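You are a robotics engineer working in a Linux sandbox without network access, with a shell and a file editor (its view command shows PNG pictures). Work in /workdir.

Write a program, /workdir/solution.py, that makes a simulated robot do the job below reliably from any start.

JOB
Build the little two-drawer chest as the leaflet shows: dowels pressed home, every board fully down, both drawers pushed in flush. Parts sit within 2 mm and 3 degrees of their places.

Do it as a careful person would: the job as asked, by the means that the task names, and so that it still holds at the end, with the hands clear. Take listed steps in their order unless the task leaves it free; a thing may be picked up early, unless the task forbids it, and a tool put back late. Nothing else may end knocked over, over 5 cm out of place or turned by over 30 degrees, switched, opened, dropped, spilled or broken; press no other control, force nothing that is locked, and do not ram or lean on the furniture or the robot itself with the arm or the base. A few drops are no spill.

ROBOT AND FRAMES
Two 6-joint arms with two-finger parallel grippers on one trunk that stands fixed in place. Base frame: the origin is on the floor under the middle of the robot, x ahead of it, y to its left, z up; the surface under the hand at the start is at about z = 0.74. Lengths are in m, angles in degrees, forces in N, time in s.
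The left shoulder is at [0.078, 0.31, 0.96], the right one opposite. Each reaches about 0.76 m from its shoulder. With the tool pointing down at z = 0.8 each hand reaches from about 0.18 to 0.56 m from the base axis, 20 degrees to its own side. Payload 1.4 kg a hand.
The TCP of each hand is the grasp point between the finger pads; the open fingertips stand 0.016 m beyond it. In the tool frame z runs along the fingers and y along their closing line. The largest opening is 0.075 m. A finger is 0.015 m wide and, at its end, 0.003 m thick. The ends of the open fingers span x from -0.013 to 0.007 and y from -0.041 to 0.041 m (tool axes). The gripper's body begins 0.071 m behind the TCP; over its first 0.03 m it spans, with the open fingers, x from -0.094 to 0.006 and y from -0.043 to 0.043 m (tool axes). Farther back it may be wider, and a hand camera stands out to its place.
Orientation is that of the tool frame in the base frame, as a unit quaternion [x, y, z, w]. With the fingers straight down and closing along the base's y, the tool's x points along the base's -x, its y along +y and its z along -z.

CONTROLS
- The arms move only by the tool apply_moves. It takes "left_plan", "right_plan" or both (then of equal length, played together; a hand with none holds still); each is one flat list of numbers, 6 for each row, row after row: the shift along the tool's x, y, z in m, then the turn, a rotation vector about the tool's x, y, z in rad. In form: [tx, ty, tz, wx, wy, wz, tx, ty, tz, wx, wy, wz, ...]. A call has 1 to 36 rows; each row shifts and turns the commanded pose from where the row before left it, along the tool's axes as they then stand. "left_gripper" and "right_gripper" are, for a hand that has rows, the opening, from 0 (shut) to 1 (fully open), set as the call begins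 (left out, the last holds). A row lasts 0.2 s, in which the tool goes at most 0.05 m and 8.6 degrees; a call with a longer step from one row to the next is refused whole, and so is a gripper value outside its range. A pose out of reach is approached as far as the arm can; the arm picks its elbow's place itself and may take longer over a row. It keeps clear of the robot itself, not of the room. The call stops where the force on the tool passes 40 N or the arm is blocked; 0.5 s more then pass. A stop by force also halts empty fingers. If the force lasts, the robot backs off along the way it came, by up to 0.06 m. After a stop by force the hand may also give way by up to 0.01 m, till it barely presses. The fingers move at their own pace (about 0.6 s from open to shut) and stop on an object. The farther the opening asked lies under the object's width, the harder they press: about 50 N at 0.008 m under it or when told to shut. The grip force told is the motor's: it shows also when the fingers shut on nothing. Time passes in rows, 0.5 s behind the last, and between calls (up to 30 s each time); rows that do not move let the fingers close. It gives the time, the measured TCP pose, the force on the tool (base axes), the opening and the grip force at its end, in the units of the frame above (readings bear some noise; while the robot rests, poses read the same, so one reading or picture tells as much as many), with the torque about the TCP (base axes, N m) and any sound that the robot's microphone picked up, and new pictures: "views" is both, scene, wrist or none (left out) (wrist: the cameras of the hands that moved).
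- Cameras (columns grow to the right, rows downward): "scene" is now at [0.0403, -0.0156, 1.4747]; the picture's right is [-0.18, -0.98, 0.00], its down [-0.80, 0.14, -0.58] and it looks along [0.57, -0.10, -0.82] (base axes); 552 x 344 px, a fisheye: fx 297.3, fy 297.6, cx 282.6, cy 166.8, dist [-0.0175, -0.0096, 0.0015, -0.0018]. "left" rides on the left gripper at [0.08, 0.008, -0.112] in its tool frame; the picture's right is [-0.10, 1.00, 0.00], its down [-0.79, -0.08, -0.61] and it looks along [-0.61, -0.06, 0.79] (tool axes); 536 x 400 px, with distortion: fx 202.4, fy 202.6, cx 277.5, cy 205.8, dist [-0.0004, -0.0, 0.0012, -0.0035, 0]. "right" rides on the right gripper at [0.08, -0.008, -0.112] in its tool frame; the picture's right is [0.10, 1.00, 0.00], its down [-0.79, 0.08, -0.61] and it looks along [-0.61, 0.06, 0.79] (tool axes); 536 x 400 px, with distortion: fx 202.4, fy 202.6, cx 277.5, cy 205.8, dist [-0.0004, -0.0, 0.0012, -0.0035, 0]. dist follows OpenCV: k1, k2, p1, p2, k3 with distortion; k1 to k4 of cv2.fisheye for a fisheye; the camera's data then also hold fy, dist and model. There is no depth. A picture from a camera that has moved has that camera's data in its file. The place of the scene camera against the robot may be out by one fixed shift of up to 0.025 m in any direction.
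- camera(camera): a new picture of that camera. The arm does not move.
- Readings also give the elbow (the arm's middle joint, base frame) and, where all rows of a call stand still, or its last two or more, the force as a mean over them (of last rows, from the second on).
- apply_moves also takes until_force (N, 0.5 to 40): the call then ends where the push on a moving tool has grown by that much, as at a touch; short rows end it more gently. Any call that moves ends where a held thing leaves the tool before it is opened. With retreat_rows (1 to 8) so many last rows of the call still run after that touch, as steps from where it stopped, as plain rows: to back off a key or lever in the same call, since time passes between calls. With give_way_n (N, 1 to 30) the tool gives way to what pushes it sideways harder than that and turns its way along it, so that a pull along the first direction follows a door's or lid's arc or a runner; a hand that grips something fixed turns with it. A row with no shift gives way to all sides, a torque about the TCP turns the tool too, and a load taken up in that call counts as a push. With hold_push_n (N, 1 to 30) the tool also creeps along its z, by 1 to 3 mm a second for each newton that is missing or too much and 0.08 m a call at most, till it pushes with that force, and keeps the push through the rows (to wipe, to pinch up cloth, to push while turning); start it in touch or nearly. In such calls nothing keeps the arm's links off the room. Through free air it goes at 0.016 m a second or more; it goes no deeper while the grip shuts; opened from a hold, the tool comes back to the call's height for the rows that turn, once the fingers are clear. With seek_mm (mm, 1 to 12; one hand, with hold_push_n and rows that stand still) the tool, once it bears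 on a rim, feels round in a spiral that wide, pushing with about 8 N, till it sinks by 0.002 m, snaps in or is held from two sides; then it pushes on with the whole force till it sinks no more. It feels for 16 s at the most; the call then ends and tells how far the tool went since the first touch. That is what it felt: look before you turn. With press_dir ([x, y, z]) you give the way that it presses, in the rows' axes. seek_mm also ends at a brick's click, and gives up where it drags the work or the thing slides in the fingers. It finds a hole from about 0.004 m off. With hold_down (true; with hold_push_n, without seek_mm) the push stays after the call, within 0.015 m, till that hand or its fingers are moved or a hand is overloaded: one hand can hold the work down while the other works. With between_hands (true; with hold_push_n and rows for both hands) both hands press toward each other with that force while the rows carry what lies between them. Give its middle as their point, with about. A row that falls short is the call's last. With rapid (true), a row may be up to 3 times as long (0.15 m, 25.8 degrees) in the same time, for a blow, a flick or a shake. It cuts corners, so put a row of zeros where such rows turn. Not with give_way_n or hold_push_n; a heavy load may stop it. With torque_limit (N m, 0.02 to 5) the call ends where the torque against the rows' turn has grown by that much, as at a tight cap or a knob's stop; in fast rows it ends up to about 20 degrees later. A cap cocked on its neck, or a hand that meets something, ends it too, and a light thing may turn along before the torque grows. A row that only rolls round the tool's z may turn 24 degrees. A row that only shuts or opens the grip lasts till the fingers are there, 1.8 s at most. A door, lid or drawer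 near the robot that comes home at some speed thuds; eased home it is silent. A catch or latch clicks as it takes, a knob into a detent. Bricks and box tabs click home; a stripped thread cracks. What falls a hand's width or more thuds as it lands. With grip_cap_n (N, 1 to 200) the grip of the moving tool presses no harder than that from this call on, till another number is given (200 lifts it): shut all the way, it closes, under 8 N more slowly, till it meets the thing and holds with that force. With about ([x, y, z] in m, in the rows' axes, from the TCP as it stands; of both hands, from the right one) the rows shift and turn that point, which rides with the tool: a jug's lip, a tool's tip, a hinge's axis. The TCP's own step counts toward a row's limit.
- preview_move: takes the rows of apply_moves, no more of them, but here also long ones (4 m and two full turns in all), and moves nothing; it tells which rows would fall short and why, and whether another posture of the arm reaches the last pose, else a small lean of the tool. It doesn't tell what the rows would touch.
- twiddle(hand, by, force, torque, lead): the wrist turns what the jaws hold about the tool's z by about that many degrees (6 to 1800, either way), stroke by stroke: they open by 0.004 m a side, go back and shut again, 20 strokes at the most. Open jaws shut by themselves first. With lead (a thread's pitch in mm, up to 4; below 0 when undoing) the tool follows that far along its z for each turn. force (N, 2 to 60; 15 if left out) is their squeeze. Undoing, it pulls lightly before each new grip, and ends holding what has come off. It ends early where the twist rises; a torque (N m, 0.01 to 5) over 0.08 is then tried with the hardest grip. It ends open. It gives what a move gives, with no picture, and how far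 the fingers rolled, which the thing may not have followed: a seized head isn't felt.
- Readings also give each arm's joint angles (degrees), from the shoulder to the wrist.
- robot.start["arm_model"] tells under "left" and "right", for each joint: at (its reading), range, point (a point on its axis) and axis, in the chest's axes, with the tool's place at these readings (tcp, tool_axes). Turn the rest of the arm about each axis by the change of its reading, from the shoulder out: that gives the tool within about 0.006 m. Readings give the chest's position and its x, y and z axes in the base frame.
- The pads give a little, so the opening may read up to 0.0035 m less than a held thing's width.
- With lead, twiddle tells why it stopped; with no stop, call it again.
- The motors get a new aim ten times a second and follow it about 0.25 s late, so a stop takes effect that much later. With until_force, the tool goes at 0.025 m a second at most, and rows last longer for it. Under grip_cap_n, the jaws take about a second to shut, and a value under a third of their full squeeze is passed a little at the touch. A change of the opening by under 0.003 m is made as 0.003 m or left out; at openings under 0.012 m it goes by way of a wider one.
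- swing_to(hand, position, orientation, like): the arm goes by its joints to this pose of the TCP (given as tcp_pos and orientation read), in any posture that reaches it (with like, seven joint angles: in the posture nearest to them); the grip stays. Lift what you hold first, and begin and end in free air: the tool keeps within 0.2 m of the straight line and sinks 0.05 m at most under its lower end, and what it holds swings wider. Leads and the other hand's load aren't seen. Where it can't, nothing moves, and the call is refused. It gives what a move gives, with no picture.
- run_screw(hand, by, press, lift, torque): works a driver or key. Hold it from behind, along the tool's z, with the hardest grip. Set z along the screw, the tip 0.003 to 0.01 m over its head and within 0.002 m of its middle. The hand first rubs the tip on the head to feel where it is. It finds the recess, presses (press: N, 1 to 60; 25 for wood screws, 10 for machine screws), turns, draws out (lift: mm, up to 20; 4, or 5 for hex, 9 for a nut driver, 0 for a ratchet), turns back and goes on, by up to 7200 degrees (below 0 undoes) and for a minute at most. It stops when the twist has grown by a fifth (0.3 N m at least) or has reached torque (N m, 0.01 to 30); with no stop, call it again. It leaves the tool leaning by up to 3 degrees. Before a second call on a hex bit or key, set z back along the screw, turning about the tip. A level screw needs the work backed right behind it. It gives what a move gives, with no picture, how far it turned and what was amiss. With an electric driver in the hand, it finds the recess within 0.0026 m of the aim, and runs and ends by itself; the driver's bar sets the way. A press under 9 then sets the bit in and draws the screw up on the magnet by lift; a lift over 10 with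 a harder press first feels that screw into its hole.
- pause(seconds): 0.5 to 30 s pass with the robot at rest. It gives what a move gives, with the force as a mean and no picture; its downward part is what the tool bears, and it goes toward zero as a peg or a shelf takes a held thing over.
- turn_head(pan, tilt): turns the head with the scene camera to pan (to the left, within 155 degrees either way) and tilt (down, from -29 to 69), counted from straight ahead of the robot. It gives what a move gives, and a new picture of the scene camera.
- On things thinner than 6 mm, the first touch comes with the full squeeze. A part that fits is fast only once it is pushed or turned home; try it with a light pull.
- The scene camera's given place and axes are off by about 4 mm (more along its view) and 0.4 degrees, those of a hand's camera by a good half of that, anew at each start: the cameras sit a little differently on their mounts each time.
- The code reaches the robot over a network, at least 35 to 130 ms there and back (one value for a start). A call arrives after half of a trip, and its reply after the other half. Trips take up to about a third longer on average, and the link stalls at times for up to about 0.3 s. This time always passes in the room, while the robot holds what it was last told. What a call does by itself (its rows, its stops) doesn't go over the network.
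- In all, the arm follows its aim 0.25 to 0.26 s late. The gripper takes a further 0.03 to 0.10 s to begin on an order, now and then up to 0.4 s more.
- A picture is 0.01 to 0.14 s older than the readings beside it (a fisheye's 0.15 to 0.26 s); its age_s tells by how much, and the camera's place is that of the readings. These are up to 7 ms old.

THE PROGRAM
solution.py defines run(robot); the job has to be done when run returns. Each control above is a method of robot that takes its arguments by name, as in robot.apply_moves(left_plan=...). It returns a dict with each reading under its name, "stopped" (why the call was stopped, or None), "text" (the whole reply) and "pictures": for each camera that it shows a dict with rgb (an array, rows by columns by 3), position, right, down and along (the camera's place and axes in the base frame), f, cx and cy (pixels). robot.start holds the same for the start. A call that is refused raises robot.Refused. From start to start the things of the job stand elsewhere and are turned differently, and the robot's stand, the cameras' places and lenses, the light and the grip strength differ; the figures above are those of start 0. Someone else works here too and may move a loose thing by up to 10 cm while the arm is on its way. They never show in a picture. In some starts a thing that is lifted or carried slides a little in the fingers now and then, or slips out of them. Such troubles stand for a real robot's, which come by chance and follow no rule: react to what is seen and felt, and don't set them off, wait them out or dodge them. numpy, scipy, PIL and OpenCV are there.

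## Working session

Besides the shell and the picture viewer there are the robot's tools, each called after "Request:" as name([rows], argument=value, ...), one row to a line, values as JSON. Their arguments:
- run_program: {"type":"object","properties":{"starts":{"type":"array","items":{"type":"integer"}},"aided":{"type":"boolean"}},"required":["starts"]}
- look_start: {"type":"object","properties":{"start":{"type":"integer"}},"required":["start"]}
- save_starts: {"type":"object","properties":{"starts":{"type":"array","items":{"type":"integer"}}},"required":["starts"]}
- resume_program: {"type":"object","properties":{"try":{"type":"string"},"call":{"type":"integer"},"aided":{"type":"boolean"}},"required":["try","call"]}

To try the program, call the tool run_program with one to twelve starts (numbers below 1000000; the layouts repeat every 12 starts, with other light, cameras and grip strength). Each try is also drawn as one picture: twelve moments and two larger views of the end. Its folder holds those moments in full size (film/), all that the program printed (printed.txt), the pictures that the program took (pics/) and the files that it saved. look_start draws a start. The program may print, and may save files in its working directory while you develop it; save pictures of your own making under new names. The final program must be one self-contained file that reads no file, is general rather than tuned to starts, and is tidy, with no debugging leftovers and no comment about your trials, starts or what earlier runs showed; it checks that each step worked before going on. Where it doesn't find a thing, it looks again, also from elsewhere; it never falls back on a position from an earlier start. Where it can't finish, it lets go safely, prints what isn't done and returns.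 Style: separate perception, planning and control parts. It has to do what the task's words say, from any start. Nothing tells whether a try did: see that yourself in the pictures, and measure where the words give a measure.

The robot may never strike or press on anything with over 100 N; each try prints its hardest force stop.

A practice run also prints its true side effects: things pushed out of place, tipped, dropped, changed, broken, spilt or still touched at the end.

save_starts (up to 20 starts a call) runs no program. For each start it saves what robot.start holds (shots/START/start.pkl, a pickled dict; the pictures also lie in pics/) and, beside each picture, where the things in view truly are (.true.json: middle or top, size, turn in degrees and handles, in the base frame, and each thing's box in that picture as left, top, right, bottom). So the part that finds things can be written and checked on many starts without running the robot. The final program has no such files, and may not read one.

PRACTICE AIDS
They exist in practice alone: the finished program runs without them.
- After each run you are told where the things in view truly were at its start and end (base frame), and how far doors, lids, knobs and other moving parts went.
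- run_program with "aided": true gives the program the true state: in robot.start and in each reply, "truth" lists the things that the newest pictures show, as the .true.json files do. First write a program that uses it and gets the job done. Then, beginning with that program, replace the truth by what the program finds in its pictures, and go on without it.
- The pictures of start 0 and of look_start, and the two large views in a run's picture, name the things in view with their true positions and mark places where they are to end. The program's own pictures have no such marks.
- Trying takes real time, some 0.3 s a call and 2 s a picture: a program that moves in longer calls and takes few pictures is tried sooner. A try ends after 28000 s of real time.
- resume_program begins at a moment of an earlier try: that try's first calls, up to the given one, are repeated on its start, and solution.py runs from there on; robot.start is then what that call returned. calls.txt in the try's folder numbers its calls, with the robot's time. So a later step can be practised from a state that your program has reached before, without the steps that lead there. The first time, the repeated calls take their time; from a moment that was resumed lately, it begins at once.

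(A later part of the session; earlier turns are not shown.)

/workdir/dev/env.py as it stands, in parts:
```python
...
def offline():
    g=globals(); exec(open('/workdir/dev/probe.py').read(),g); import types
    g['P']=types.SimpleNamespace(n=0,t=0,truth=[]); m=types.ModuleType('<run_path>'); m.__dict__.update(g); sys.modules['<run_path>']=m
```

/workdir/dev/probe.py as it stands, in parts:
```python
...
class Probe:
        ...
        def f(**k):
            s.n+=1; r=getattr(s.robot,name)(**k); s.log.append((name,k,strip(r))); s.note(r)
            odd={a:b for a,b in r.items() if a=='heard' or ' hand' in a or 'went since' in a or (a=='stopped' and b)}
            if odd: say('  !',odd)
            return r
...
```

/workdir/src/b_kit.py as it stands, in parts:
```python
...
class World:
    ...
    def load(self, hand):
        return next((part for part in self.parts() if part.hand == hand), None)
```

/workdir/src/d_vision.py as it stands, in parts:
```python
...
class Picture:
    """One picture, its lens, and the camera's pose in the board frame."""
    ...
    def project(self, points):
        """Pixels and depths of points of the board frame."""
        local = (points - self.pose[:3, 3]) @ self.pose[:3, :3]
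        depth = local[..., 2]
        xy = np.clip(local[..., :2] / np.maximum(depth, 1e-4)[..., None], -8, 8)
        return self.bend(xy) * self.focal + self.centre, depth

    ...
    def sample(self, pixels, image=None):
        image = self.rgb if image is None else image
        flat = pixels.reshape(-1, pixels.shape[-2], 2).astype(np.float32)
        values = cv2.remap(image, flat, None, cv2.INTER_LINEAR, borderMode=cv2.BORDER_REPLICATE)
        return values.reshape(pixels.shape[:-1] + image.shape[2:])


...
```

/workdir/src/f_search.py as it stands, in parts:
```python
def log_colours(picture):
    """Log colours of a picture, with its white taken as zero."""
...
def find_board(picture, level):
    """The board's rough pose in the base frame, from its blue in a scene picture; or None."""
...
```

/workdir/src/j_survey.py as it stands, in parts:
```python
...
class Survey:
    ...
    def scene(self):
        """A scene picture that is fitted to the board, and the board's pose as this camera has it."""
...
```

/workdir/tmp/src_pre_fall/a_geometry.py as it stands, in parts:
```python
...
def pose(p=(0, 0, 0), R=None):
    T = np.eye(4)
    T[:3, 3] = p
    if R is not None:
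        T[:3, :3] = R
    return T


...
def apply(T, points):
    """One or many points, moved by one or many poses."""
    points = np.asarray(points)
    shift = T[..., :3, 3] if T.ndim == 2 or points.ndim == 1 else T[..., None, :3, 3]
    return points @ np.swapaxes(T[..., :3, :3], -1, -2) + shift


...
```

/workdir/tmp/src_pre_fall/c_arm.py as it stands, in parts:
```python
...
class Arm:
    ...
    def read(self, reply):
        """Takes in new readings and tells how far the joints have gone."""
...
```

Request:
run_program(starts=[198,199,200,201,202,203,204,205,206,207,208,209], aided=true)

```text
start 198: the program ran to its end; ended at 1993 s after 1052 calls; force stops 0; side effects: none; picture: runs/047_start198/film.png
truly, at the start (base frame, m): chest plinth middle [0.588, -0.048, 0.757], turned -92.0 degrees; chest side middle [0.512, 0.234, 0.791], turned -92.0 degrees; chest partition middle [0.503, 0.14, 0.791], turned -92.0 degrees; chest side middle [0.511, 0.187, 0.791], turned -92.0 degrees; hardboard back middle [0.514, 0.277, 0.786], turned -2.0 degrees; chest top middle [0.403, -0.041, 0.794], turned -92.0 degrees; trinket drawer middle [0.401, -0.335, 0.785], turned -156.0 degrees; trinket drawer middle [0.58, -0.328, 0.785], turned -92.0 degrees; fluted dowel middle [0.42, -0.194, 0.753], turned 112.0 degrees; fluted dowel middle [0.682, -0.267, 0.75], turned -33.0 degrees; purple t-shirt middle [0.529, 0.457, 0.773], its own corners (two of the hem, then the upper outer ends) [[0.551, 0.401, 0.741], [0.504, 0.451, 0.741], [0.54, 0.563, 0.744], [0.565, 0.485, 0.741]], the middle of its top edge [0.559, 0.47, 0.802], 18% lying open; folded teal t-shirt middle [0.51, -0.583, 0.771], turned -89.0 degrees; folded teal t-shirt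 middle [0.518, -0.578, 0.75], turned -91.0 degrees
truly, at the end (base frame, m): chest plinth middle [0.585, -0.045, 0.757], turned -92.0 degrees; chest side middle [0.588, 0.082, 0.808], turned -92.0 degrees; chest partition middle [0.578, -0.045, 0.808], turned -91.0 degrees; chest side middle [0.582, -0.173, 0.808], turned -92.0 degrees; chest top middle [0.584, -0.045, 0.861], turned -91.0 degrees; trinket drawer middle [0.568, 0.019, 0.802], turned -91.0 degrees; trinket drawer middle [0.566, -0.108, 0.802], turned -91.0 degrees; folded teal t-shirt middle [0.51, -0.583, 0.771], turned -89.0 degrees; purple t-shirt middle [0.529, 0.457, 0.773], its own corners (two of the hem, then the upper outer ends) [[0.551, 0.401, 0.741], [0.504, 0.451, 0.741], [0.54, 0.563, 0.744], [0.565, 0.485, 0.741]], the middle of its top edge [0.559, 0.47, 0.802], 18% lying open; folded teal t-shirt middle [0.518, -0.578, 0.75], turned -91.0 degrees
set_dowels 558 1049; stand_uprights 718 1337; fit_back 776 1453; put_top_on 817 1527; Trying again: stopped in row 6 (right hand): the held thing left the tool
Trying again: stopped in row 10 (right hand): the held thing left the tool
slide_drawers_in 1012 1917; put_board_back 1050 1986; <lambda> 1052 1993; calls 1052 t 1993.4 cpu 109

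start 199: the program ran to its end; ended at 2796 s after 1431 calls; force stops 0; side effects: none; picture: runs/047_start199/film.png
truly, at the start (base frame, m): chest plinth middle [0.571, 0.168, 0.757], turned -89.0 degrees; chest side middle [0.482, 0.446, 0.791], turned -89.0 degrees; chest partition middle [0.477, 0.352, 0.791], turned -89.0 degrees; chest side middle [0.483, 0.399, 0.791], turned -89.0 degrees; hardboard back middle [0.482, 0.489, 0.786], turned 1.0 degrees; chest top middle [0.386, 0.166, 0.794], turned -89.0 degrees; trinket drawer middle [0.404, -0.114, 0.785], turned -89.0 degrees; trinket drawer middle [0.607, -0.119, 0.785], turned -146.0 degrees; fluted dowel middle [0.395, -0.045, 0.753], turned 62.0 degrees; fluted dowel middle [0.659, -0.006, 0.753], turned -97.0 degrees; fluted dowel middle [0.436, 0.008, 0.753], turned -91.0 degrees; fluted dowel middle [0.678, 0.117, 0.744], turned 14.0 degrees; fluted dowel middle [0.416, -0.034, 0.753], turned 76.0 degrees; blue work board middle [0.486, 0.167, 0.757], turned -89.0 degrees; folded teal t-shirt middle [0.51, -0.383, 0.771], turned -89.0 degrees; folded teal t-shirt middle [0.518, -0.378, 0.75], turned -91.0 degrees
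truly, at the end (base frame, m): chest plinth middle [0.569, 0.166, 0.757], turned -90.0 degrees; chest side middle [0.569, 0.294, 0.808], turned -90.0 degrees; chest partition middle [0.562, 0.166, 0.808], turned -90.0 degrees; chest side middle [0.569, 0.038, 0.808], turned -90.0 degrees; chest top middle [0.569, 0.166, 0.861], turned -90.0 degrees; trinket drawer middle [0.551, 0.23, 0.802], turned -90.0 degrees; trinket drawer middle [0.551, 0.102, 0.802], turned -90.0 degrees; folded teal t-shirt middle [0.51, -0.383, 0.771], turned -89.0 degrees; purple t-shirt middle [0.529, 0.658, 0.773], its own corners (two of the hem, then the upper outer ends) [[0.551, 0.601, 0.741], [0.504, 0.651, 0.741], [0.539, 0.763, 0.744], [0.565, 0.686, 0.741]], the middle of its top edge [0.559, 0.67, 0.802], 18% lying open; folded teal t-shirt middle [0.518, -0.378, 0.75], turned -91.0 degrees; blue work board middle [0.483, 0.167, 0.757], turned -90.0 degrees
Trying again: no loose dowel can be taken
Trying again: the left fingers have missed their hold
set_dowels 679 1292; Trying again: the partition is not fully down
Trying again: the partition is not fully down
Trying again: the partition is not fully down
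Trying again: the partition is not fully down
Trying again: the partition is not fully down
Trying again: the partition is not fully down
Trying again: the partition is not fully down
Trying again: the partition is not fully down
stand_uprights 1170 2259; fit_back 1214 2347; put_top_on 1248 2410; slide_drawers_in 1397 2729; put_board_back 1429 2789; <lambda> 1431 2796; calls 1431 t 2796.0 cpu 178

start 200: the program ran to its end; ended at 1942 s after 958 calls; force stops 0; side effects: none; picture: runs/047_start200/film.png
truly, at the start (base frame, m): chest plinth middle [0.6, -0.011, 0.757], turned -91.0 degrees; chest side middle [0.521, 0.269, 0.791], turned -91.0 degrees; chest partition middle [0.512, 0.175, 0.791], turned -91.0 degrees; chest side middle [0.52, 0.222, 0.791], turned -91.0 degrees; hardboard back middle [0.521, 0.312, 0.786], turned -1.0 degrees; chest top middle [0.415, -0.008, 0.794], turned -91.0 degrees; trinket drawer middle [0.425, -0.288, 0.785], turned -91.0 degrees; trinket drawer middle [0.568, -0.29, 0.785], turned 178.0 degrees; fluted dowel middle [0.504, -0.115, 0.753], turned 95.0 degrees; fluted dowel middle [0.651, -0.227, 0.753], turned 147.0 degrees; folded teal t-shirt middle [0.51, -0.533, 0.771], turned -89.0 degrees; purple t-shirt middle [0.529, 0.508, 0.773], its own corners (two of the hem, then the upper outer ends) [[0.551, 0.451, 0.741], [0.504, 0.501, 0.741], [0.539, 0.613, 0.744], [0.565, 0.536, 0.741]], the middle of its top edge [0.559, 0.52, 0.802], 18% lying open; folded teal t-shirt middle [0.519, -0.528, 0.75], turned -91.0 degrees
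truly, at the end (base frame, m): chest plinth middle [0.595, -0.012, 0.757], turned -92.0 degrees; chest side middle [0.598, 0.116, 0.808], turned -92.0 degrees; chest partition middle [0.588, -0.012, 0.808], turned -91.0 degrees; chest side middle [0.591, -0.14, 0.808], turned -92.0 degrees; chest top middle [0.594, -0.012, 0.861], turned -92.0 degrees; trinket drawer middle [0.579, 0.052, 0.802], turned -92.0 degrees; trinket drawer middle [0.575, -0.075, 0.802], turned -91.0 degrees; folded teal t-shirt middle [0.51, -0.533, 0.771], turned -89.0 degrees; purple t-shirt middle [0.529, 0.508, 0.773], its own corners (two of the hem, then the upper outer ends) [[0.551, 0.451, 0.741], [0.504, 0.501, 0.741], [0.539, 0.613, 0.744], [0.565, 0.536, 0.741]], the middle of its top edge [0.559, 0.52, 0.802], 18% lying open; folded teal t-shirt middle [0.519, -0.528, 0.75], turned -91.0 degrees
set_dowels 531 1074; stand_uprights 666 1332; fit_back 730 1459; put_top_on 772 1545; slide_drawers_in 920 1863; put_board_back 956 1934; <lambda> 958 1942; calls 958 t 1941.6 cpu 109

start 201: the program ran to its end; ended at 1906 s after 1008 calls; force stops 0; side effects: none; picture: runs/047_start201/film.png
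truly, at the start (base frame, m): chest plinth middle [0.585, 0.1, 0.757], turned -90.0 degrees; chest side middle [0.5, 0.379, 0.791], turned -90.0 degrees; chest partition middle [0.493, 0.285, 0.791], turned -90.0 degrees; chest side middle [0.5, 0.332, 0.791], turned -90.0 degrees; hardboard back middle [0.5, 0.422, 0.786], turned 0.0 degrees; chest top middle [0.4, 0.1, 0.794], turned -90.0 degrees; trinket drawer middle [0.415, -0.18, 0.785], turned -90.0 degrees; trinket drawer middle [0.582, -0.2, 0.785], turned 78.0 degrees; fluted dowel middle [0.492, -0.018, 0.753], turned -57.0 degrees; fluted dowel middle [0.442, -0.048, 0.753], turned -50.0 degrees; fluted dowel middle [0.478, -0.049, 0.753], turned 87.0 degrees; fluted dowel middle [0.522, -0.103, 0.753], turned 95.0 degrees; blue work board middle [0.5, 0.1, 0.757], turned -90.0 degrees; folded teal t-shirt middle [0.51, -0.433, 0.771], turned -89.0 degrees; folded teal t-shirt middle [0.518, -0.428, 0.75], turned -91.0 degrees
truly, at the end (base frame, m): chest plinth middle [0.582, 0.099, 0.757], turned -90.0 degrees; chest side middle [0.582, 0.226, 0.808], turned -90.0 degrees; chest partition middle [0.575, 0.099, 0.808], turned -90.0 degrees; chest side middle [0.581, -0.029, 0.808], turned -90.0 degrees; chest top middle [0.581, 0.099, 0.861], turned -90.0 degrees; trinket drawer middle [0.564, 0.036, 0.802], turned -90.0 degrees; trinket drawer middle [0.563, 0.163, 0.802], turned -91.0 degrees; folded teal t-shirt middle [0.51, -0.433, 0.771], turned -89.0 degrees; purple t-shirt middle [0.529, 0.608, 0.773], its own corners (two of the hem, then the upper outer ends) [[0.551, 0.551, 0.741], [0.504, 0.601, 0.741], [0.539, 0.713, 0.744], [0.565, 0.636, 0.741]], the middle of its top edge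 [0.559, 0.62, 0.802], 18% lying open; folded teal t-shirt middle [0.518, -0.428, 0.75], turned -91.0 degrees
Trying again: no loose dowel can be taken
set_dowels 592 1085; stand_uprights 724 1337; fit_back 769 1426; put_top_on 813 1506; slide_drawers_in 972 1838; put_board_back 1006 1899; <lambda> 1008 1906; calls 1008 t 1906.1 cpu 98

start 202: the program ran to its end; ended at 1985 s after 1010 calls; force stops 0; side effects: dc dowel2 is still touched; picture: runs/047_start202/film.png
truly, at the start (base frame, m): chest plinth middle [0.585, -0.05, 0.757], turned -90.0 degrees; chest side middle [0.5, 0.229, 0.791], turned -90.0 degrees; chest partition middle [0.493, 0.135, 0.791], turned -90.0 degrees; chest side middle [0.5, 0.182, 0.791], turned -90.0 degrees; hardboard back middle [0.5, 0.272, 0.786], turned 0.0 degrees; chest top middle [0.4, -0.05, 0.794], turned -90.0 degrees; trinket drawer middle [0.397, -0.354, 0.785], turned -157.0 degrees; trinket drawer middle [0.687, -0.346, 0.785], turned -104.0 degrees; fluted dowel middle [0.416, -0.201, 0.753], turned -71.0 degrees; fluted dowel middle [0.44, -0.228, 0.767], turned -90.0 degrees; fluted dowel middle [0.498, -0.277, 0.753], turned -57.0 degrees; fluted dowel middle [0.557, -0.292, 0.753], turned -79.0 degrees; fluted dowel middle [0.707, -0.133, 0.744], turned -21.0 degrees; purple t-shirt middle [0.529, 0.457, 0.773], its own corners (two of the hem, then the upper outer ends) [[0.551, 0.401, 0.741], [0.504, 0.451, 0.741], [0.54, 0.563, 0.744], [0.565, 0.485, 0.741]], the middle of its top edge [0.559, 0.47, 0.802], 18% lying open; blue work board middle [0.5, -0.05, 0.757], turned -90.0 degrees; folded teal t-shirt middle [0.51, -0.583, 0.771], turned -89.0 degrees
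truly, at the end (base frame, m): chest plinth middle [0.585, -0.05, 0.757], turned -90.0 degrees; chest side middle [0.5, 0.229, 0.791], turned -90.0 degrees; chest partition middle [0.494, 0.135, 0.791], turned -90.0 degrees; chest side middle [0.5, 0.182, 0.791], turned -90.0 degrees; hardboard back middle [0.5, 0.272, 0.786], turned 0.0 degrees; chest top middle [0.4, -0.05, 0.794], turned -90.0 degrees; trinket drawer middle [0.397, -0.354, 0.785], turned -157.0 degrees; trinket drawer middle [0.688, -0.346, 0.785], turned -104.0 degrees; fluted dowel middle [0.416, -0.201, 0.753], turned -71.0 degrees; fluted dowel middle [0.543, -0.177, 0.77], turned -75.0 degrees; fluted dowel middle [0.492, -0.13, 0.866], turned -129.0 degrees; fluted dowel middle [0.557, -0.292, 0.753], turned -79.0 degrees; fluted dowel middle [0.707, -0.133, 0.744], turned -21.0 degrees; blue work board middle [0.5, -0.05, 0.757], turned -90.0 degrees; chest leaflet middle [0.822, -0.026, 0.873], turned -90.0 degrees
Trying again: the left fingers have missed their hold
Trying again: the left fingers have missed their hold
Trying again: the left fingers have missed their hold
Trying again: the left fingers have missed their hold
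Trying again: the left fingers have missed their hold
Trying again: the left fingers have missed their hold
Trying again: the left fingers have missed their hold
Trying again: the left fingers have missed their hold
Trying again: the left fingers have missed their hold
Trying again: the left fingers have missed their hold
Trying again: the left fingers have missed their hold
Trying again: the left fingers have missed their hold
Trying again: the left fingers have missed their hold
Trying again: the left fingers have missed their hold
Trying again: the left fingers have missed their hold
Trying again: the left fingers have missed their hold
Trying again: the left fingers have missed their hold
Trying again: the left fingers have missed their hold
Trying again: the left fingers have missed their hold
Trying again: the left fingers have missed their hold
Trying again: the left fingers have missed their hold
Trying again: the left fingers have missed their hold
Trying again: the left fingers have missed their hold
Trying again: the left fingers have missed their hold
Trying again: the left fingers have missed their hold
Trying again: the left fingers have missed their hold
Trying again: the left fingers have missed their hold
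FAILED set_dowels ~~~~~~~~~~~~~~~^^^^^^^^^^^^^^^^^^^
  File "solution.py", line 2480, in grip
    raise Trouble(f'the {hand} fingers have missed their hold')
<run_path>.Trouble: the left fingers have missed their hold

calls 1010 t 1985.1 cpu 109

start 203: the program ran to its end; ended at 2322 s after 1159 calls; force stops 0; side effects: none; picture: runs/047_start203/film.png
truly, at the start (base frame, m): chest plinth middle [0.635, -0.05, 0.757], turned -90.0 degrees; chest side middle [0.55, 0.229, 0.791], turned -90.0 degrees; chest partition middle [0.543, 0.135, 0.791], turned -90.0 degrees; chest side middle [0.55, 0.182, 0.791], turned -90.0 degrees; hardboard back middle [0.55, 0.272, 0.786], turned 0.0 degrees; chest top middle [0.45, -0.05, 0.794], turned -90.0 degrees; trinket drawer middle [0.424, -0.352, 0.785], turned -138.0 degrees; trinket drawer middle [0.642, -0.362, 0.785], turned -101.0 degrees; fluted dowel middle [0.552, -0.256, 0.753], turned 55.0 degrees; fluted dowel middle [0.703, -0.229, 0.753], turned -54.0 degrees; fluted dowel middle [0.45, -0.205, 0.753], turned 82.0 degrees; fluted dowel middle [0.743, -0.127, 0.744], turned 2.0 degrees; fluted dowel middle [0.556, -0.204, 0.753], turned 70.0 degrees; purple t-shirt middle [0.579, 0.457, 0.773], its own corners (two of the hem, then the upper outer ends) [[0.601, 0.401, 0.741], [0.554, 0.451, 0.741], [0.59, 0.563, 0.744], [0.615, 0.485, 0.741]], the middle of its top edge [0.609, 0.47, 0.802], 18% lying open; blue work board middle [0.55, -0.05, 0.757], turned -90.0 degrees
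truly, at the end (base frame, m): chest plinth middle [0.633, -0.053, 0.757], turned -90.0 degrees; chest side middle [0.635, 0.074, 0.808], turned -91.0 degrees; chest partition middle [0.627, -0.054, 0.808], turned -91.0 degrees; chest side middle [0.632, -0.181, 0.808], turned -91.0 degrees; chest top middle [0.633, -0.054, 0.861], turned -90.0 degrees; trinket drawer middle [0.617, 0.01, 0.802], turned -91.0 degrees; trinket drawer middle [0.615, -0.117, 0.802], turned -91.0 degrees; folded teal t-shirt middle [0.56, -0.583, 0.771], turned -89.0 degrees; purple t-shirt middle [0.579, 0.457, 0.773], its own corners (two of the hem, then the upper outer ends) [[0.601, 0.401, 0.741], [0.554, 0.451, 0.741], [0.59, 0.563, 0.744], [0.615, 0.485, 0.741]], the middle of its top edge [0.609, 0.47, 0.802], 18% lying open; folded teal t-shirt middle [0.568, -0.578, 0.75], turned -91.0 degrees
Trying again: no loose dowel can be taken
Trying again: the right fingers have missed their hold
Trying again: the right fingers have missed their hold
set_dowels 609 1197; stand_uprights 778 1516; fit_back 837 1641; Trying again: the top is not fully down
put_top_on 967 1910; slide_drawers_in 1116 2239; put_board_back 1157 2314; <lambda> 1159 2322; calls 1159 t 2322.3 cpu 119

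start 204: the program ran to its end; ended at 11 s after 5 calls; force stops 0; side effects: none; picture: runs/047_start204/film.png
truly, at the start (base frame, m): chest plinth middle [0.62, 0.015, 0.757], turned -90.0 degrees; chest side middle [0.535, 0.294, 0.791], turned -90.0 degrees; chest partition middle [0.528, 0.2, 0.791], turned -90.0 degrees; chest side middle [0.535, 0.247, 0.791], turned -90.0 degrees; hardboard back middle [0.535, 0.337, 0.786], turned 0.0 degrees; chest top middle [0.435, 0.015, 0.794], turned -90.0 degrees; trinket drawer middle [0.451, -0.265, 0.785], turned -90.0 degrees; trinket drawer middle [0.623, -0.265, 0.785], turned -90.0 degrees; fluted dowel middle [0.51, -0.143, 0.753], turned 88.0 degrees; fluted dowel middle [0.46, -0.189, 0.753], turned 73.0 degrees; fluted dowel middle [0.709, -0.187, 0.753], turned 15.0 degrees; fluted dowel middle [0.67, -0.186, 0.753], turned -4.0 degrees; fluted dowel middle [0.737, -0.126, 0.744], turned 5.0 degrees; fluted dowel middle [0.534, -0.136, 0.753], turned 57.0 degrees; blue work board middle [0.535, 0.015, 0.757], turned -90.0 degrees; folded teal t-shirt middle [0.56, -0.483, 0.771], turned -89.0 degrees
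truly, at the end (base frame, m): chest plinth middle [0.62, 0.015, 0.757], turned -90.0 degrees; chest side middle [0.535, 0.294, 0.791], turned -90.0 degrees; chest partition middle [0.528, 0.2, 0.791], turned -90.0 degrees; chest side middle [0.535, 0.247, 0.791], turned -90.0 degrees; hardboard back middle [0.535, 0.337, 0.786], turned 0.0 degrees; chest top middle [0.435, 0.015, 0.794], turned -90.0 degrees; trinket drawer middle [0.451, -0.265, 0.785], turned -90.0 degrees; trinket drawer middle [0.623, -0.265, 0.785], turned -90.0 degrees; fluted dowel middle [0.51, -0.143, 0.753], turned 88.0 degrees; fluted dowel middle [0.46, -0.189, 0.753], turned 73.0 degrees; fluted dowel middle [0.737, -0.126, 0.744], turned 5.0 degrees; fluted dowel middle [0.534, -0.136, 0.753], turned 57.0 degrees; folded teal t-shirt middle [0.56, -0.483, 0.771], turned -89.0 degrees; purple t-shirt middle [0.579, 0.557, 0.773], its own corners (two of the hem, then the upper outer ends) [[0.601, 0.501, 0.741], [0.554, 0.551, 0.741], [0.59, 0.663, 0.744], [0.615, 0.585, 0.741]], the middle of its top edge [0.609, 0.57, 0.802], 18% lying open; folded teal t-shirt middle [0.568, -0.478, 0.75], turned -91.0 degrees
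FAILED  le "solution.py", line 3566, in g
    r=f(self,*a,**k)
  File "solution.py", line 2259, in scene
    raise Trouble('the work board is not in sight')
<run_path>.Trouble: the work board is not in sight

calls 5 t 10.6 cpu 3

start 205: the program ran to its end; ended at 2242 s after 1178 calls; force stops 0; side effects: none; picture: runs/047_start205/film.png
truly, at the start (base frame, m): chest plinth middle [0.585, 0.1, 0.757], turned -90.0 degrees; chest side middle [0.5, 0.379, 0.791], turned -90.0 degrees; chest partition middle [0.493, 0.285, 0.791], turned -90.0 degrees; chest side middle [0.5, 0.332, 0.791], turned -90.0 degrees; hardboard back middle [0.5, 0.422, 0.786], turned 0.0 degrees; chest top middle [0.4, 0.1, 0.794], turned -90.0 degrees; trinket drawer middle [0.415, -0.18, 0.785], turned -90.0 degrees; trinket drawer middle [0.56, -0.184, 0.785], turned 174.0 degrees; fluted dowel middle [0.445, -0.107, 0.753], turned 38.0 degrees; fluted dowel middle [0.377, -0.053, 0.753], turned 71.0 degrees; fluted dowel middle [0.385, -0.107, 0.753], turned -83.0 degrees; folded teal t-shirt middle [0.51, -0.433, 0.771], turned -89.0 degrees; folded teal t-shirt middle [0.518, -0.428, 0.75], turned -91.0 degrees; blue work board middle [0.5, 0.1, 0.757], turned -90.0 degrees
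truly, at the end (base frame, m): chest plinth middle [0.578, 0.1, 0.757], turned -90.0 degrees; chest side middle [0.579, 0.228, 0.808], turned -90.0 degrees; chest partition middle [0.571, 0.101, 0.808], turned -90.0 degrees; chest side middle [0.577, -0.027, 0.808], turned -90.0 degrees; chest top middle [0.577, 0.1, 0.861], turned -90.0 degrees; trinket drawer middle [0.56, 0.165, 0.802], turned -91.0 degrees; trinket drawer middle [0.558, 0.037, 0.802], turned -89.0 degrees; folded teal t-shirt middle [0.51, -0.433, 0.771], turned -89.0 degrees; purple t-shirt middle [0.529, 0.608, 0.773], its own corners (two of the hem, then the upper outer ends) [[0.551, 0.551, 0.741], [0.504, 0.601, 0.741], [0.539, 0.713, 0.744], [0.565, 0.636, 0.741]], the middle of its top edge [0.559, 0.62, 0.802], 18% lying open; folded teal t-shirt middle [0.518, -0.428, 0.75], turned -91.0 degrees
Trying again: stopped in row 8 (left hand): the held thing left the tool
Trying again: the right fingers hold something thinner than a dowel
set_dowels 731 1359; Trying again: the left side is not fully down
stand_uprights 919 1717; fit_back 964 1810; put_top_on 1005 1889; slide_drawers_in 1140 2171; put_board_back 1176 2234; <lambda> 1178 2242; calls 1178 t 2241.7 cpu 120

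start 206: the program ran to its end; ended at 2081 s after 1022 calls; force stops 0; side effects: none; picture: runs/047_start206/film.png
truly, at the start (base frame, m): chest plinth middle [0.585, 0.2, 0.757], turned -90.0 degrees; chest side middle [0.5, 0.479, 0.791], turned -90.0 degrees; chest partition middle [0.493, 0.385, 0.791], turned -90.0 degrees; chest side middle [0.5, 0.432, 0.791], turned -90.0 degrees; hardboard back middle [0.5, 0.522, 0.786], turned 0.0 degrees; chest top middle [0.4, 0.2, 0.794], turned -90.0 degrees; trinket drawer middle [0.394, -0.1, 0.785], turned -7.0 degrees; trinket drawer middle [0.587, -0.08, 0.785], turned -90.0 degrees; fluted dowel middle [0.48, 0.022, 0.767], turned -76.0 degrees; fluted dowel middle [0.437, -0.002, 0.753], turned 68.0 degrees; fluted dowel middle [0.58, 0.053, 0.753], turned 52.0 degrees; blue work board middle [0.5, 0.2, 0.757], turned -90.0 degrees; folded teal t-shirt middle [0.51, -0.333, 0.771], turned -89.0 degrees; folded teal t-shirt middle [0.518, -0.328, 0.75], turned -91.0 degrees
truly, at the end (base frame, m): chest plinth middle [0.578, 0.2, 0.757], turned -90.0 degrees; chest side middle [0.578, 0.327, 0.808], turned -90.0 degrees; chest partition middle [0.571, 0.199, 0.808], turned -90.0 degrees; chest side middle [0.578, 0.072, 0.808], turned -90.0 degrees; chest top middle [0.577, 0.2, 0.861], turned -90.0 degrees; trinket drawer middle [0.558, 0.264, 0.802], turned -91.0 degrees; trinket drawer middle [0.558, 0.136, 0.802], turned -89.0 degrees; purple t-shirt middle [0.529, 0.707, 0.773], its own corners (two of the hem, then the upper outer ends) [[0.551, 0.651, 0.741], [0.504, 0.701, 0.741], [0.54, 0.813, 0.744], [0.565, 0.735, 0.741]], the middle of its top edge [0.559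, 0.72, 0.802], 18% lying open; folded teal t-shirt middle [0.51, -0.333, 0.771], turned -89.0 degrees; folded teal t-shirt middle [0.518, -0.328, 0.75], turned -91.0 degrees; blue work board middle [0.491, 0.198, 0.757], turned -91.0 degrees
set_dowels 656 1354; stand_uprights 770 1562; fit_back 810 1647; put_top_on 841 1710; Trying again: the drawer has caught on its way in
slide_drawers_in 987 2012; put_board_back 1020 2073; <lambda> 1022 2081; calls 1022 t 2081.0 cpu 140

start 207: the program ran to its end; ended at 1813 s after 969 calls; force stops 0; side effects: none; picture: runs/047_start207/film.png
truly, at the start (base frame, m): chest plinth middle [0.6, 0.04, 0.757], turned -90.0 degrees; chest side middle [0.516, 0.32, 0.791], turned -90.0 degrees; chest partition middle [0.509, 0.226, 0.791], turned -90.0 degrees; chest side middle [0.516, 0.273, 0.791], turned -90.0 degrees; hardboard back middle [0.516, 0.363, 0.786], turned 0.0 degrees; chest top middle [0.415, 0.041, 0.794], turned -90.0 degrees; trinket drawer middle [0.447, -0.275, 0.785], turned -92.0 degrees; trinket drawer middle [0.601, -0.24, 0.785], turned -90.0 degrees; fluted dowel middle [0.508, -0.168, 0.753], turned -148.0 degrees; fluted dowel middle [0.691, -0.105, 0.753], turned 167.0 degrees; fluted dowel middle [0.648, -0.139, 0.753], turned 43.0 degrees; fluted dowel middle [0.457, -0.179, 0.753], turned -43.0 degrees; fluted dowel middle [0.396, -0.113, 0.753], turned 98.0 degrees; purple t-shirt middle [0.529, 0.557, 0.773], its own corners (two of the hem, then the upper outer ends) [[0.551, 0.501, 0.741], [0.504, 0.551, 0.741], [0.54, 0.663, 0.744], [0.565, 0.585, 0.741]], the middle of its top edge [0.559, 0.57, 0.802], 18% lying open; blue work board middle [0.515,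 0.041, 0.757], turned -90.0 degrees; folded teal t-shirt middle [0.51, -0.483, 0.771], turned -89.0 degrees
truly, at the end (base frame, m): chest plinth middle [0.595, 0.04, 0.757], turned -90.0 degrees; chest side middle [0.595, 0.168, 0.808], turned -91.0 degrees; chest partition middle [0.588, 0.04, 0.808], turned -90.0 degrees; chest side middle [0.595, -0.087, 0.808], turned -90.0 degrees; chest top middle [0.594, 0.041, 0.861], turned -90.0 degrees; trinket drawer middle [0.577, -0.023, 0.802], turned -90.0 degrees; trinket drawer middle [0.576, 0.105, 0.802], turned -92.0 degrees; folded teal t-shirt middle [0.51, -0.483, 0.771], turned -89.0 degrees; purple t-shirt middle [0.529, 0.557, 0.773], its own corners (two of the hem, then the upper outer ends) [[0.551, 0.501, 0.741], [0.504, 0.551, 0.741], [0.54, 0.663, 0.744], [0.565, 0.585, 0.741]], the middle of its top edge [0.559, 0.57, 0.802], 18% lying open; folded teal t-shirt middle [0.518, -0.478, 0.75], turned -91.0 degrees
set_dowels 550 1003; stand_uprights 702 1271; Trying again: the back has not found the first groove
fit_back 770 1400; put_top_on 819 1486; slide_drawers_in 968 1808; put_board_back 968 1808; <lambda> 969 1813; calls 969 t 1813.4 cpu 95

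start 208: the program ran to its end; ended at 2068 s after 1033 calls; force stops 0; side effects: none; picture: runs/047_start208/film.png
truly, at the start (base frame, m): chest plinth middle [0.584, 0.198, 0.757], turned -89.0 degrees; chest side middle [0.493, 0.475, 0.791], turned -89.0 degrees; chest partition middle [0.488, 0.381, 0.791], turned -89.0 degrees; chest side middle [0.494, 0.428, 0.791], turned -89.0 degrees; hardboard back middle [0.492, 0.518, 0.786], turned 1.0 degrees; chest top middle [0.399, 0.193, 0.794], turned -89.0 degrees; trinket drawer middle [0.377, -0.116, 0.785], turned -76.0 degrees; trinket drawer middle [0.542, -0.086, 0.785], turned 17.0 degrees; fluted dowel middle [0.437, -0.013, 0.753], turned 87.0 degrees; fluted dowel middle [0.398, -0.015, 0.753], turned -171.0 degrees; fluted dowel middle [0.474, 0.041, 0.753], turned 84.0 degrees; fluted dowel middle [0.702, 0.056, 0.744], turned -166.0 degrees; blue work board middle [0.499, 0.196, 0.757], turned -89.0 degrees; folded teal t-shirt middle [0.51, -0.333, 0.771], turned -89.0 degrees; folded teal t-shirt middle [0.518, -0.328, 0.75], turned -91.0 degrees
truly, at the end (base frame, m): chest plinth middle [0.588, 0.197, 0.757], turned -88.0 degrees; chest side middle [0.584, 0.325, 0.808], turned -89.0 degrees; chest partition middle [0.581, 0.196, 0.808], turned -88.0 degrees; chest side middle [0.59, 0.069, 0.808], turned -88.0 degrees; chest top middle [0.586, 0.197, 0.861], turned -88.0 degrees; trinket drawer middle [0.571, 0.133, 0.802], turned -88.0 degrees; trinket drawer middle [0.568, 0.261, 0.802], turned -89.0 degrees; purple t-shirt middle [0.529, 0.707, 0.773], its own corners (two of the hem, then the upper outer ends) [[0.551, 0.651, 0.741], [0.504,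 0.701, 0.741], [0.54, 0.813, 0.744], [0.565, 0.735, 0.741]], the middle of its top edge [0.559, 0.72, 0.802], 18% lying open; folded teal t-shirt middle [0.51, -0.333, 0.771], turned -89.0 degrees; folded teal t-shirt middle [0.518, -0.328, 0.75], turned -91.0 degrees; blue work board middle [0.501, 0.194, 0.757], turned -89.0 degrees
Trying again: the left fingers have missed their hold
set_dowels 636 1225; stand_uprights 759 1468; fit_back 798 1552; put_top_on 831 1622; slide_drawers_in 998 1995; put_board_back 1031 2060; <lambda> 1033 2068; calls 1033 t 2067.8 cpu 107

start 209: the program ran to its end; ended at 1860 s after 940 calls; force stops 0; side effects: none; picture: runs/047_start209/film.png
truly, at the start (base frame, m): chest plinth middle [0.597, 0.155, 0.757], turned -91.0 degrees; chest side middle [0.518, 0.436, 0.791], turned -91.0 degrees; chest partition middle [0.51, 0.342, 0.791], turned -91.0 degrees; chest side middle [0.517, 0.389, 0.791], turned -91.0 degrees; hardboard back middle [0.519, 0.479, 0.786], turned -1.0 degrees; chest top middle [0.412, 0.159, 0.794], turned -91.0 degrees; trinket drawer middle [0.421, -0.121, 0.785], turned -91.0 degrees; trinket drawer middle [0.613, -0.173, 0.785], turned -96.0 degrees; fluted dowel middle [0.408, -0.019, 0.767], turned -91.0 degrees; fluted dowel middle [0.487, -0.048, 0.753], turned 76.0 degrees; fluted dowel middle [0.585, -0.045, 0.753], turned 76.0 degrees; fluted dowel middle [0.497, 0.025, 0.753], turned 10.0 degrees; fluted dowel middle [0.688, 0.011, 0.753], turned 151.0 degrees; folded teal t-shirt middle [0.51, -0.383, 0.771], turned -89.0 degrees; folded teal t-shirt middle [0.518, -0.378, 0.75], turned -91.0 degrees; blue work board middle [0.512, 0.157, 0.757], turned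 -91.0 degrees
truly, at the end (base frame, m): chest plinth middle [0.59, 0.155, 0.757], turned -91.0 degrees; chest side middle [0.593, 0.283, 0.808], turned -91.0 degrees; chest partition middle [0.583, 0.155, 0.808], turned -91.0 degrees; chest side middle [0.587, 0.027, 0.808], turned -91.0 degrees; chest top middle [0.589, 0.155, 0.861], turned -91.0 degrees; trinket drawer middle [0.574, 0.218, 0.802], turned -91.0 degrees; trinket drawer middle [0.569, 0.091, 0.802], turned -90.0 degrees; folded teal t-shirt middle [0.51, -0.383, 0.771], turned -89.0 degrees; purple t-shirt middle [0.529, 0.657, 0.773], its own corners (two of the hem, then the upper outer ends) [[0.551, 0.601, 0.741], [0.504, 0.651, 0.741], [0.54, 0.763, 0.744], [0.565, 0.685, 0.741]], the middle of its top edge [0.559, 0.67, 0.802], 18% lying open; folded teal t-shirt middle [0.518, -0.378, 0.75], turned -91.0 degrees
set_dowels 542 1066; stand_uprights 677 1321; Trying again: the back has not found its grooves
fit_back 746 1463; put_top_on 774 1524; slide_drawers_in 906 1792; put_board_back 938 1852; <lambda> 940 1860; calls 940 t 1859.5 cpu 100
```

```bash
cd /workdir; ls runs/047_start204/pics; sed -n '/^def find_board/,/^def [a-z_]*(/p' src/f_search.py; grep -n "== scene" runs/047_*/log.txt | cut -c1-90; python3 dev/ends.py 047 | sed 's/est .* true/true/'
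```

```text
000_left.json
000_left.png
000_right.json
000_right.png
000_scene.json
000_scene.png
002_scene.json
002_scene.png
003_scene.json
003_scene.png
004_scene.json
004_scene.png
005_scene.json
005_scene.png
def find_board(picture, level):
    """The board's rough pose in the base frame, from its blue in a scene picture; or None."""
    r, g, b = cv2.split(log_colours(picture))
    blue = ((b - r > 0.22) & (b - g > 0.04) & (g - r > 0.04) & (b > -2.2)).astype(np.float32)
    white = ((r > -0.3) & (b > -0.3)).astype(np.float32)
    x, y = np.meshgrid(np.arange(-0.2, 0.21, 0.012), np.arange(-0.378, 0.39, 0.012))
    x, y = x.ravel(), y.ravel()
    inside = (np.abs(x) < 0.18) & (np.abs(y) < 0.35)
    slab = (np.abs(y) < 0.12) & ((np.abs(x - 0.085) < 0.055) | (np.abs(x + 0.1) < 0.055))
    points = np.c_[x, y, np.where(slab, np.where(x > 0, 0.017, 0.04), 0.0)]
    wants_blue = np.where(inside, np.where(slab, -1.0, 1.0), -1.5)

    def score(places):
        turns = np.array([rot_z(a) for a in places[:, 2]])
        world = np.einsum('nij,pj->npi', turns, points) + np.c_[places[:, :2], np.full(len(places), level)][:, None]
        pixels = picture.project(world)[0]
        return picture.sample(pixels, blue) @ wants_blue + 0.5 * picture.sample(pixels, white) @ slab

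    places = np.array(list(itertools.product(np.arange(0.3, 0.72, 0.03), np.arange(-0.3, 0.41, 0.03), [-0.15, 0, 0.15])))
    best = places[score(places).argmax()]
    for size in (0.012, 0.006, 0.003):
        steps = np.arange(-2, 3) * size
        places = best + np.array(list(itertools.product(steps, steps, 4 * steps)))
        scores = score(places)
        best = places[scores.argmax()]
    return pose([best[0], best[1], level], rot_z(best[2])) if scores.max() > 0.12 * inside.sum() else None


def ramp(values, low, high):
runs/047_start198/log.txt:2:[2 3s] == scene [506.1, -39.9]
runs/047_start198/log.txt:584:[835 1556s] == scene [0.8, -0.9]
runs/047_start198/log.txt:672:[943 1768s] == scene [14.3, 1.8]
runs/047_start199/log.txt:2:[2 5s] == scene [494.1, 171.3]
runs/047_start199/log.txt:396:[607 1149s] == scene [1.2, -0.8]
runs/047_start199/log.txt:566:[798 1519s] == scene [2.1, -0.1]
runs/047_start200/log.txt:2:[2 3s] == scene [503.0, 0.8]
runs/047_start201/log.txt:2:[2 4s] == scene [502.8, 92.5]
runs/047_start202/log.txt:2:[2 4s] == scene [484.0, -37.7]
runs/047_start202/log.txt:39:[45 101s] == scene [1.3, -1.2]
runs/047_start202/log.txt:50:[58 125s] == scene [-0.6, -3.2]
runs/047_start202/log.txt:147:[173 395s] == scene [1.4, -3.9]
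runs/047_start202/log.txt:250:[345 712s] == scene [0.3, -3.8]
runs/047_start202/log.txt:313:[446 903s] == scene [-0.0, -4.2]
runs/047_start202/log.txt:593:[915 1794s] == scene [-0.5, -4.6]
runs/047_start203/log.txt:2:[2 5s] == scene [561.3, -44.0]
runs/047_start205/log.txt:2:[2 4s] == scene [497.2, 109.1]
runs/047_start206/log.txt:2:[2 4s] == scene [510.0, 190.0]
runs/047_start207/log.txt:2:[2 4s] == scene [522.3, 35.3]
runs/047_start208/log.txt:2:[2 4s] == scene [499.0, 209.2]
runs/047_start209/log.txt:2:[2 4s] == scene [527.8, 163.8]
047_start198 dowel z [21, 21, 21, 21, 21, 21] true 11 [ 0.5  0.5  0.1 -0.3] troubles 2
047_start199 dowel z [21, 21, 32, 21, 21, 21] true 10 [ 0.4 -0.1  0.5  0.2] troubles 10
047_start200 dowel z [21, 21, 21, 21, 21, 21] true 12 [0.5 0.2 0.5 0.2] troubles 0
047_start201 dowel z [21, 21, 21, 21, 21, 21] true 10 [ 0.7  0.8 -0.7  0.3] troubles 1
047_start203 dowel z [21, 21, 21, 21, 21, 21] true 14 [0.9 0.2 0.9 0.1] troubles 4
047_start205 dowel z [21, 21, 21, 21, 21, 21] true 11 [-1.1 -0.1  0.3  0.7] troubles 3
047_start206 dowel z [21, 21, 21, 21, 21, 21] true 12 [-1.  -0.2 -0.7  0.6] troubles 1
047_start207 dowel z [21, 21, 21, 21, 21, 21] true 1 [ 0.4  0.2 -0.6  0.7] troubles 1
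047_start208 dowel z [21, 21, 21, 21, 21, 21] true 11 [0.8 0.1 0.8 0.2] troubles 1
047_start209 dowel z [21, 21, 21, 21, 21, 21] true 11 [-1.1 -0.1  0.9 -0.5] troubles 1
```

```bash
cd /workdir; python3 - <<'EOF'
import cv2,glob,numpy as np
fs=sorted(glob.glob('/workdir/runs/047_start204/pics/*scene.png')); print(fs)
ims=[cv2.imread(f) for f in fs][:4]
cv2.imwrite('/tmp/a.png',np.vstack([np.hstack(ims[:2]),np.hstack(ims[2:4])]))
EOF
```

```text
['/workdir/runs/047_start204/pics/000_scene.png', '/workdir/runs/047_start204/pics/002_scene.png', '/workdir/runs/047_start204/pics/003_scene.png', '/workdir/runs/047_start204/pics/004_scene.png', '/workdir/runs/047_start204/pics/005_scene.png']
```

View /tmp/a.png

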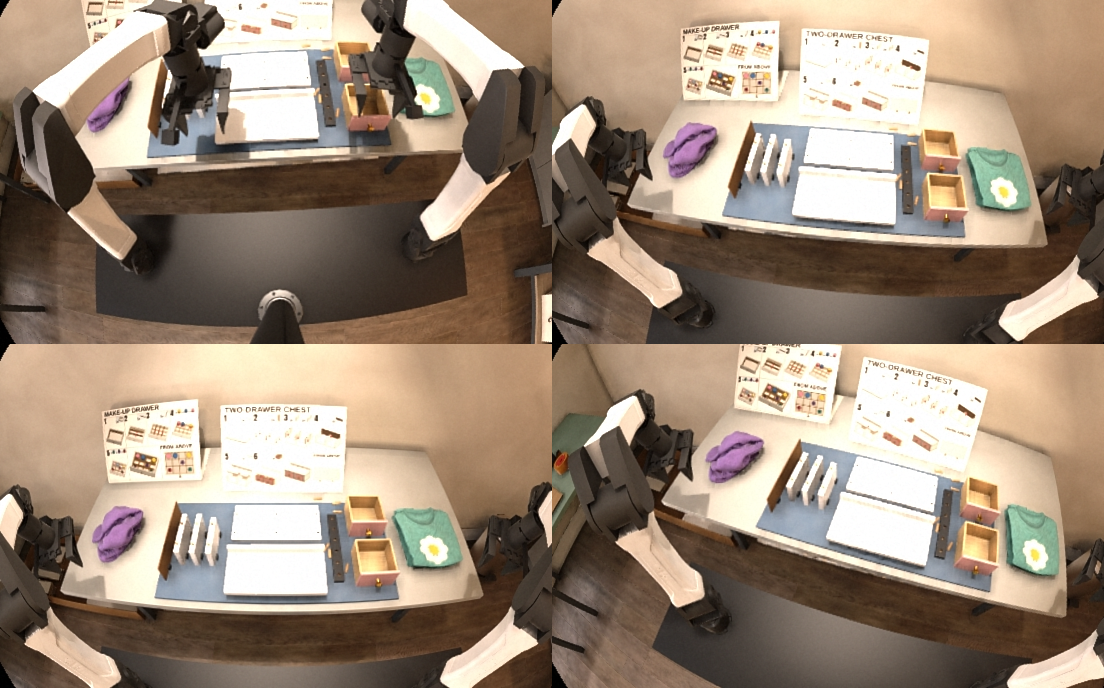

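```bash
cd /workdir; sed -n 1,22p src/f_search.py; cat > /tmp/b1.py <<'EOF'
exec(open('/workdir/dev/env.py').read()); offline()
import json,glob
def P_(f):
    d=json.load(open(f[:-4]+'.json')); d['rgb']=cv2.imread(f)[...,::-1]; return Picture(d)
if __name__=='__main__':
  rows=[]
  for run in sorted(glob.glob('/workdir/runs/0[34]*_start*')):
    fs=sorted(glob.glob(run+'/pics/00[1-5]_scene.png'))
    if not fs: continue
    p=P_(fs[0]); T=find_board(p,0.749)
    if '204' in run: T=pose([0.535,0.015,0.749])
    if T is None: print(run,'none'); continue
    pts=np.array([(x,y,0) for x in np.arange(-0.15,-0.08,0.01) for y in np.arange(0.17,0.3,0.01)])
    px=p.project(apply(T,pts))[0][None]
    L=np.median(p.sample(px,log_colours(p))[0],axis=0); raw=np.median(p.sample(px)[0],axis=0)
    rows.append((round(float(L[2]-L[0]),2),round(float(L[2]-L[1]),2),round(float(L[1]-L[0]),2),round(float(L[2]),2),raw.round().tolist(),round(float((p.rgb.min(axis=2)>250).mean()),3),run[-12:]))
  rows.sort(); print(len(rows)); [print(r) for r in rows[:14]+rows[-3:]]
EOF
python3 /tmp/b1.py; ls shots | wc -l
```

```text
def log_colours(picture):
    """Log colours of a picture, with its white taken as zero."""
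    rgb = cv2.GaussianBlur(picture.rgb, (0, 0), 0.7)
    light = rgb.mean(axis=2)
    bright = (light > np.percentile(light, 85)) & (rgb.max(axis=2) < 250)
    white = np.median(rgb[bright], axis=0) if bright.sum() > 200 else np.full(3, 240.0)
    return np.log((rgb + 6) / (white + 6)).astype(np.float32)


def find_board(picture, level):
    """The board's rough pose in the base frame, from its blue in a scene picture; or None."""
    r, g, b = cv2.split(log_colours(picture))
    blue = ((b - r > 0.22) & (b - g > 0.04) & (g - r > 0.04) & (b > -2.2)).astype(np.float32)
    white = ((r > -0.3) & (b > -0.3)).astype(np.float32)
    x, y = np.meshgrid(np.arange(-0.2, 0.21, 0.012), np.arange(-0.378, 0.39, 0.012))
    x, y = x.ravel(), y.ravel()
    inside = (np.abs(x) < 0.18) & (np.abs(y) < 0.35)
    slab = (np.abs(y) < 0.12) & ((np.abs(x - 0.085) < 0.055) | (np.abs(x + 0.1) < 0.055))
    points = np.c_[x, y, np.where(slab, np.where(x > 0, 0.017, 0.04), 0.0)]
    wants_blue = np.where(inside, np.where(slab, -1.0, 1.0), -1.5)
142
(0.19, 0.11, 0.08, -0.22, [162.0, 173.0, 188.0], 0.078, '047_start204')
(0.31, 0.15, 0.16, -0.59, [89.0, 99.0, 110.0], 0.0, '042_start167')
(0.32, 0.14, 0.18, -0.31, [111.0, 136.0, 156.0], 0.0, '040_start147')
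(0.32, 0.16, 0.16, -0.54, [82.0, 98.0, 113.0], 0.0, '037_start126')
(0.32, 0.16, 0.16, -0.41, [98.0, 109.0, 120.0], 0.0, '046_start195')
(0.33, 0.15, 0.18, -0.33, [113.0, 134.0, 152.0], 0.0, '041_start159')
(0.33, 0.17, 0.16, -0.57, [74.0, 83.0, 94.0], 0.0, '046_start197')
(0.34, 0.16, 0.18, -0.18, [130.0, 154.0, 180.0], 0.034, '041_start155')
(0.34, 0.17, 0.17, -0.61, [65.0, 74.0, 85.0], 0.0, '046_start196')
(0.34, 0.17, 0.17, -0.54, [79.0, 88.0, 99.0], 0.0, '030_start104')
(0.34, 0.17, 0.17, -0.18, [130.0, 155.0, 183.0], 0.01, '033_start110')
(0.34, 0.17, 0.18, -0.46, [89.0, 104.0, 111.0], 0.0, '043_start175')
(0.35, 0.16, 0.19, -0.49, [89.0, 106.0, 116.0], 0.0, '030_start107')
(0.35, 0.16, 0.19, -0.36, [96.0, 111.0, 123.0], 0.0, '030_start106')
(0.5, 0.26, 0.24, -0.35, [80.0, 107.0, 142.0], 0.0, '046_start188')
(0.51, 0.25, 0.25, -0.22, [95.0, 130.0, 174.0], 0.0, '040_start143')
(0.52, 0.28, 0.24, -0.32, [79.0, 101.0, 136.0], 0.0, '047_start205')
12
```

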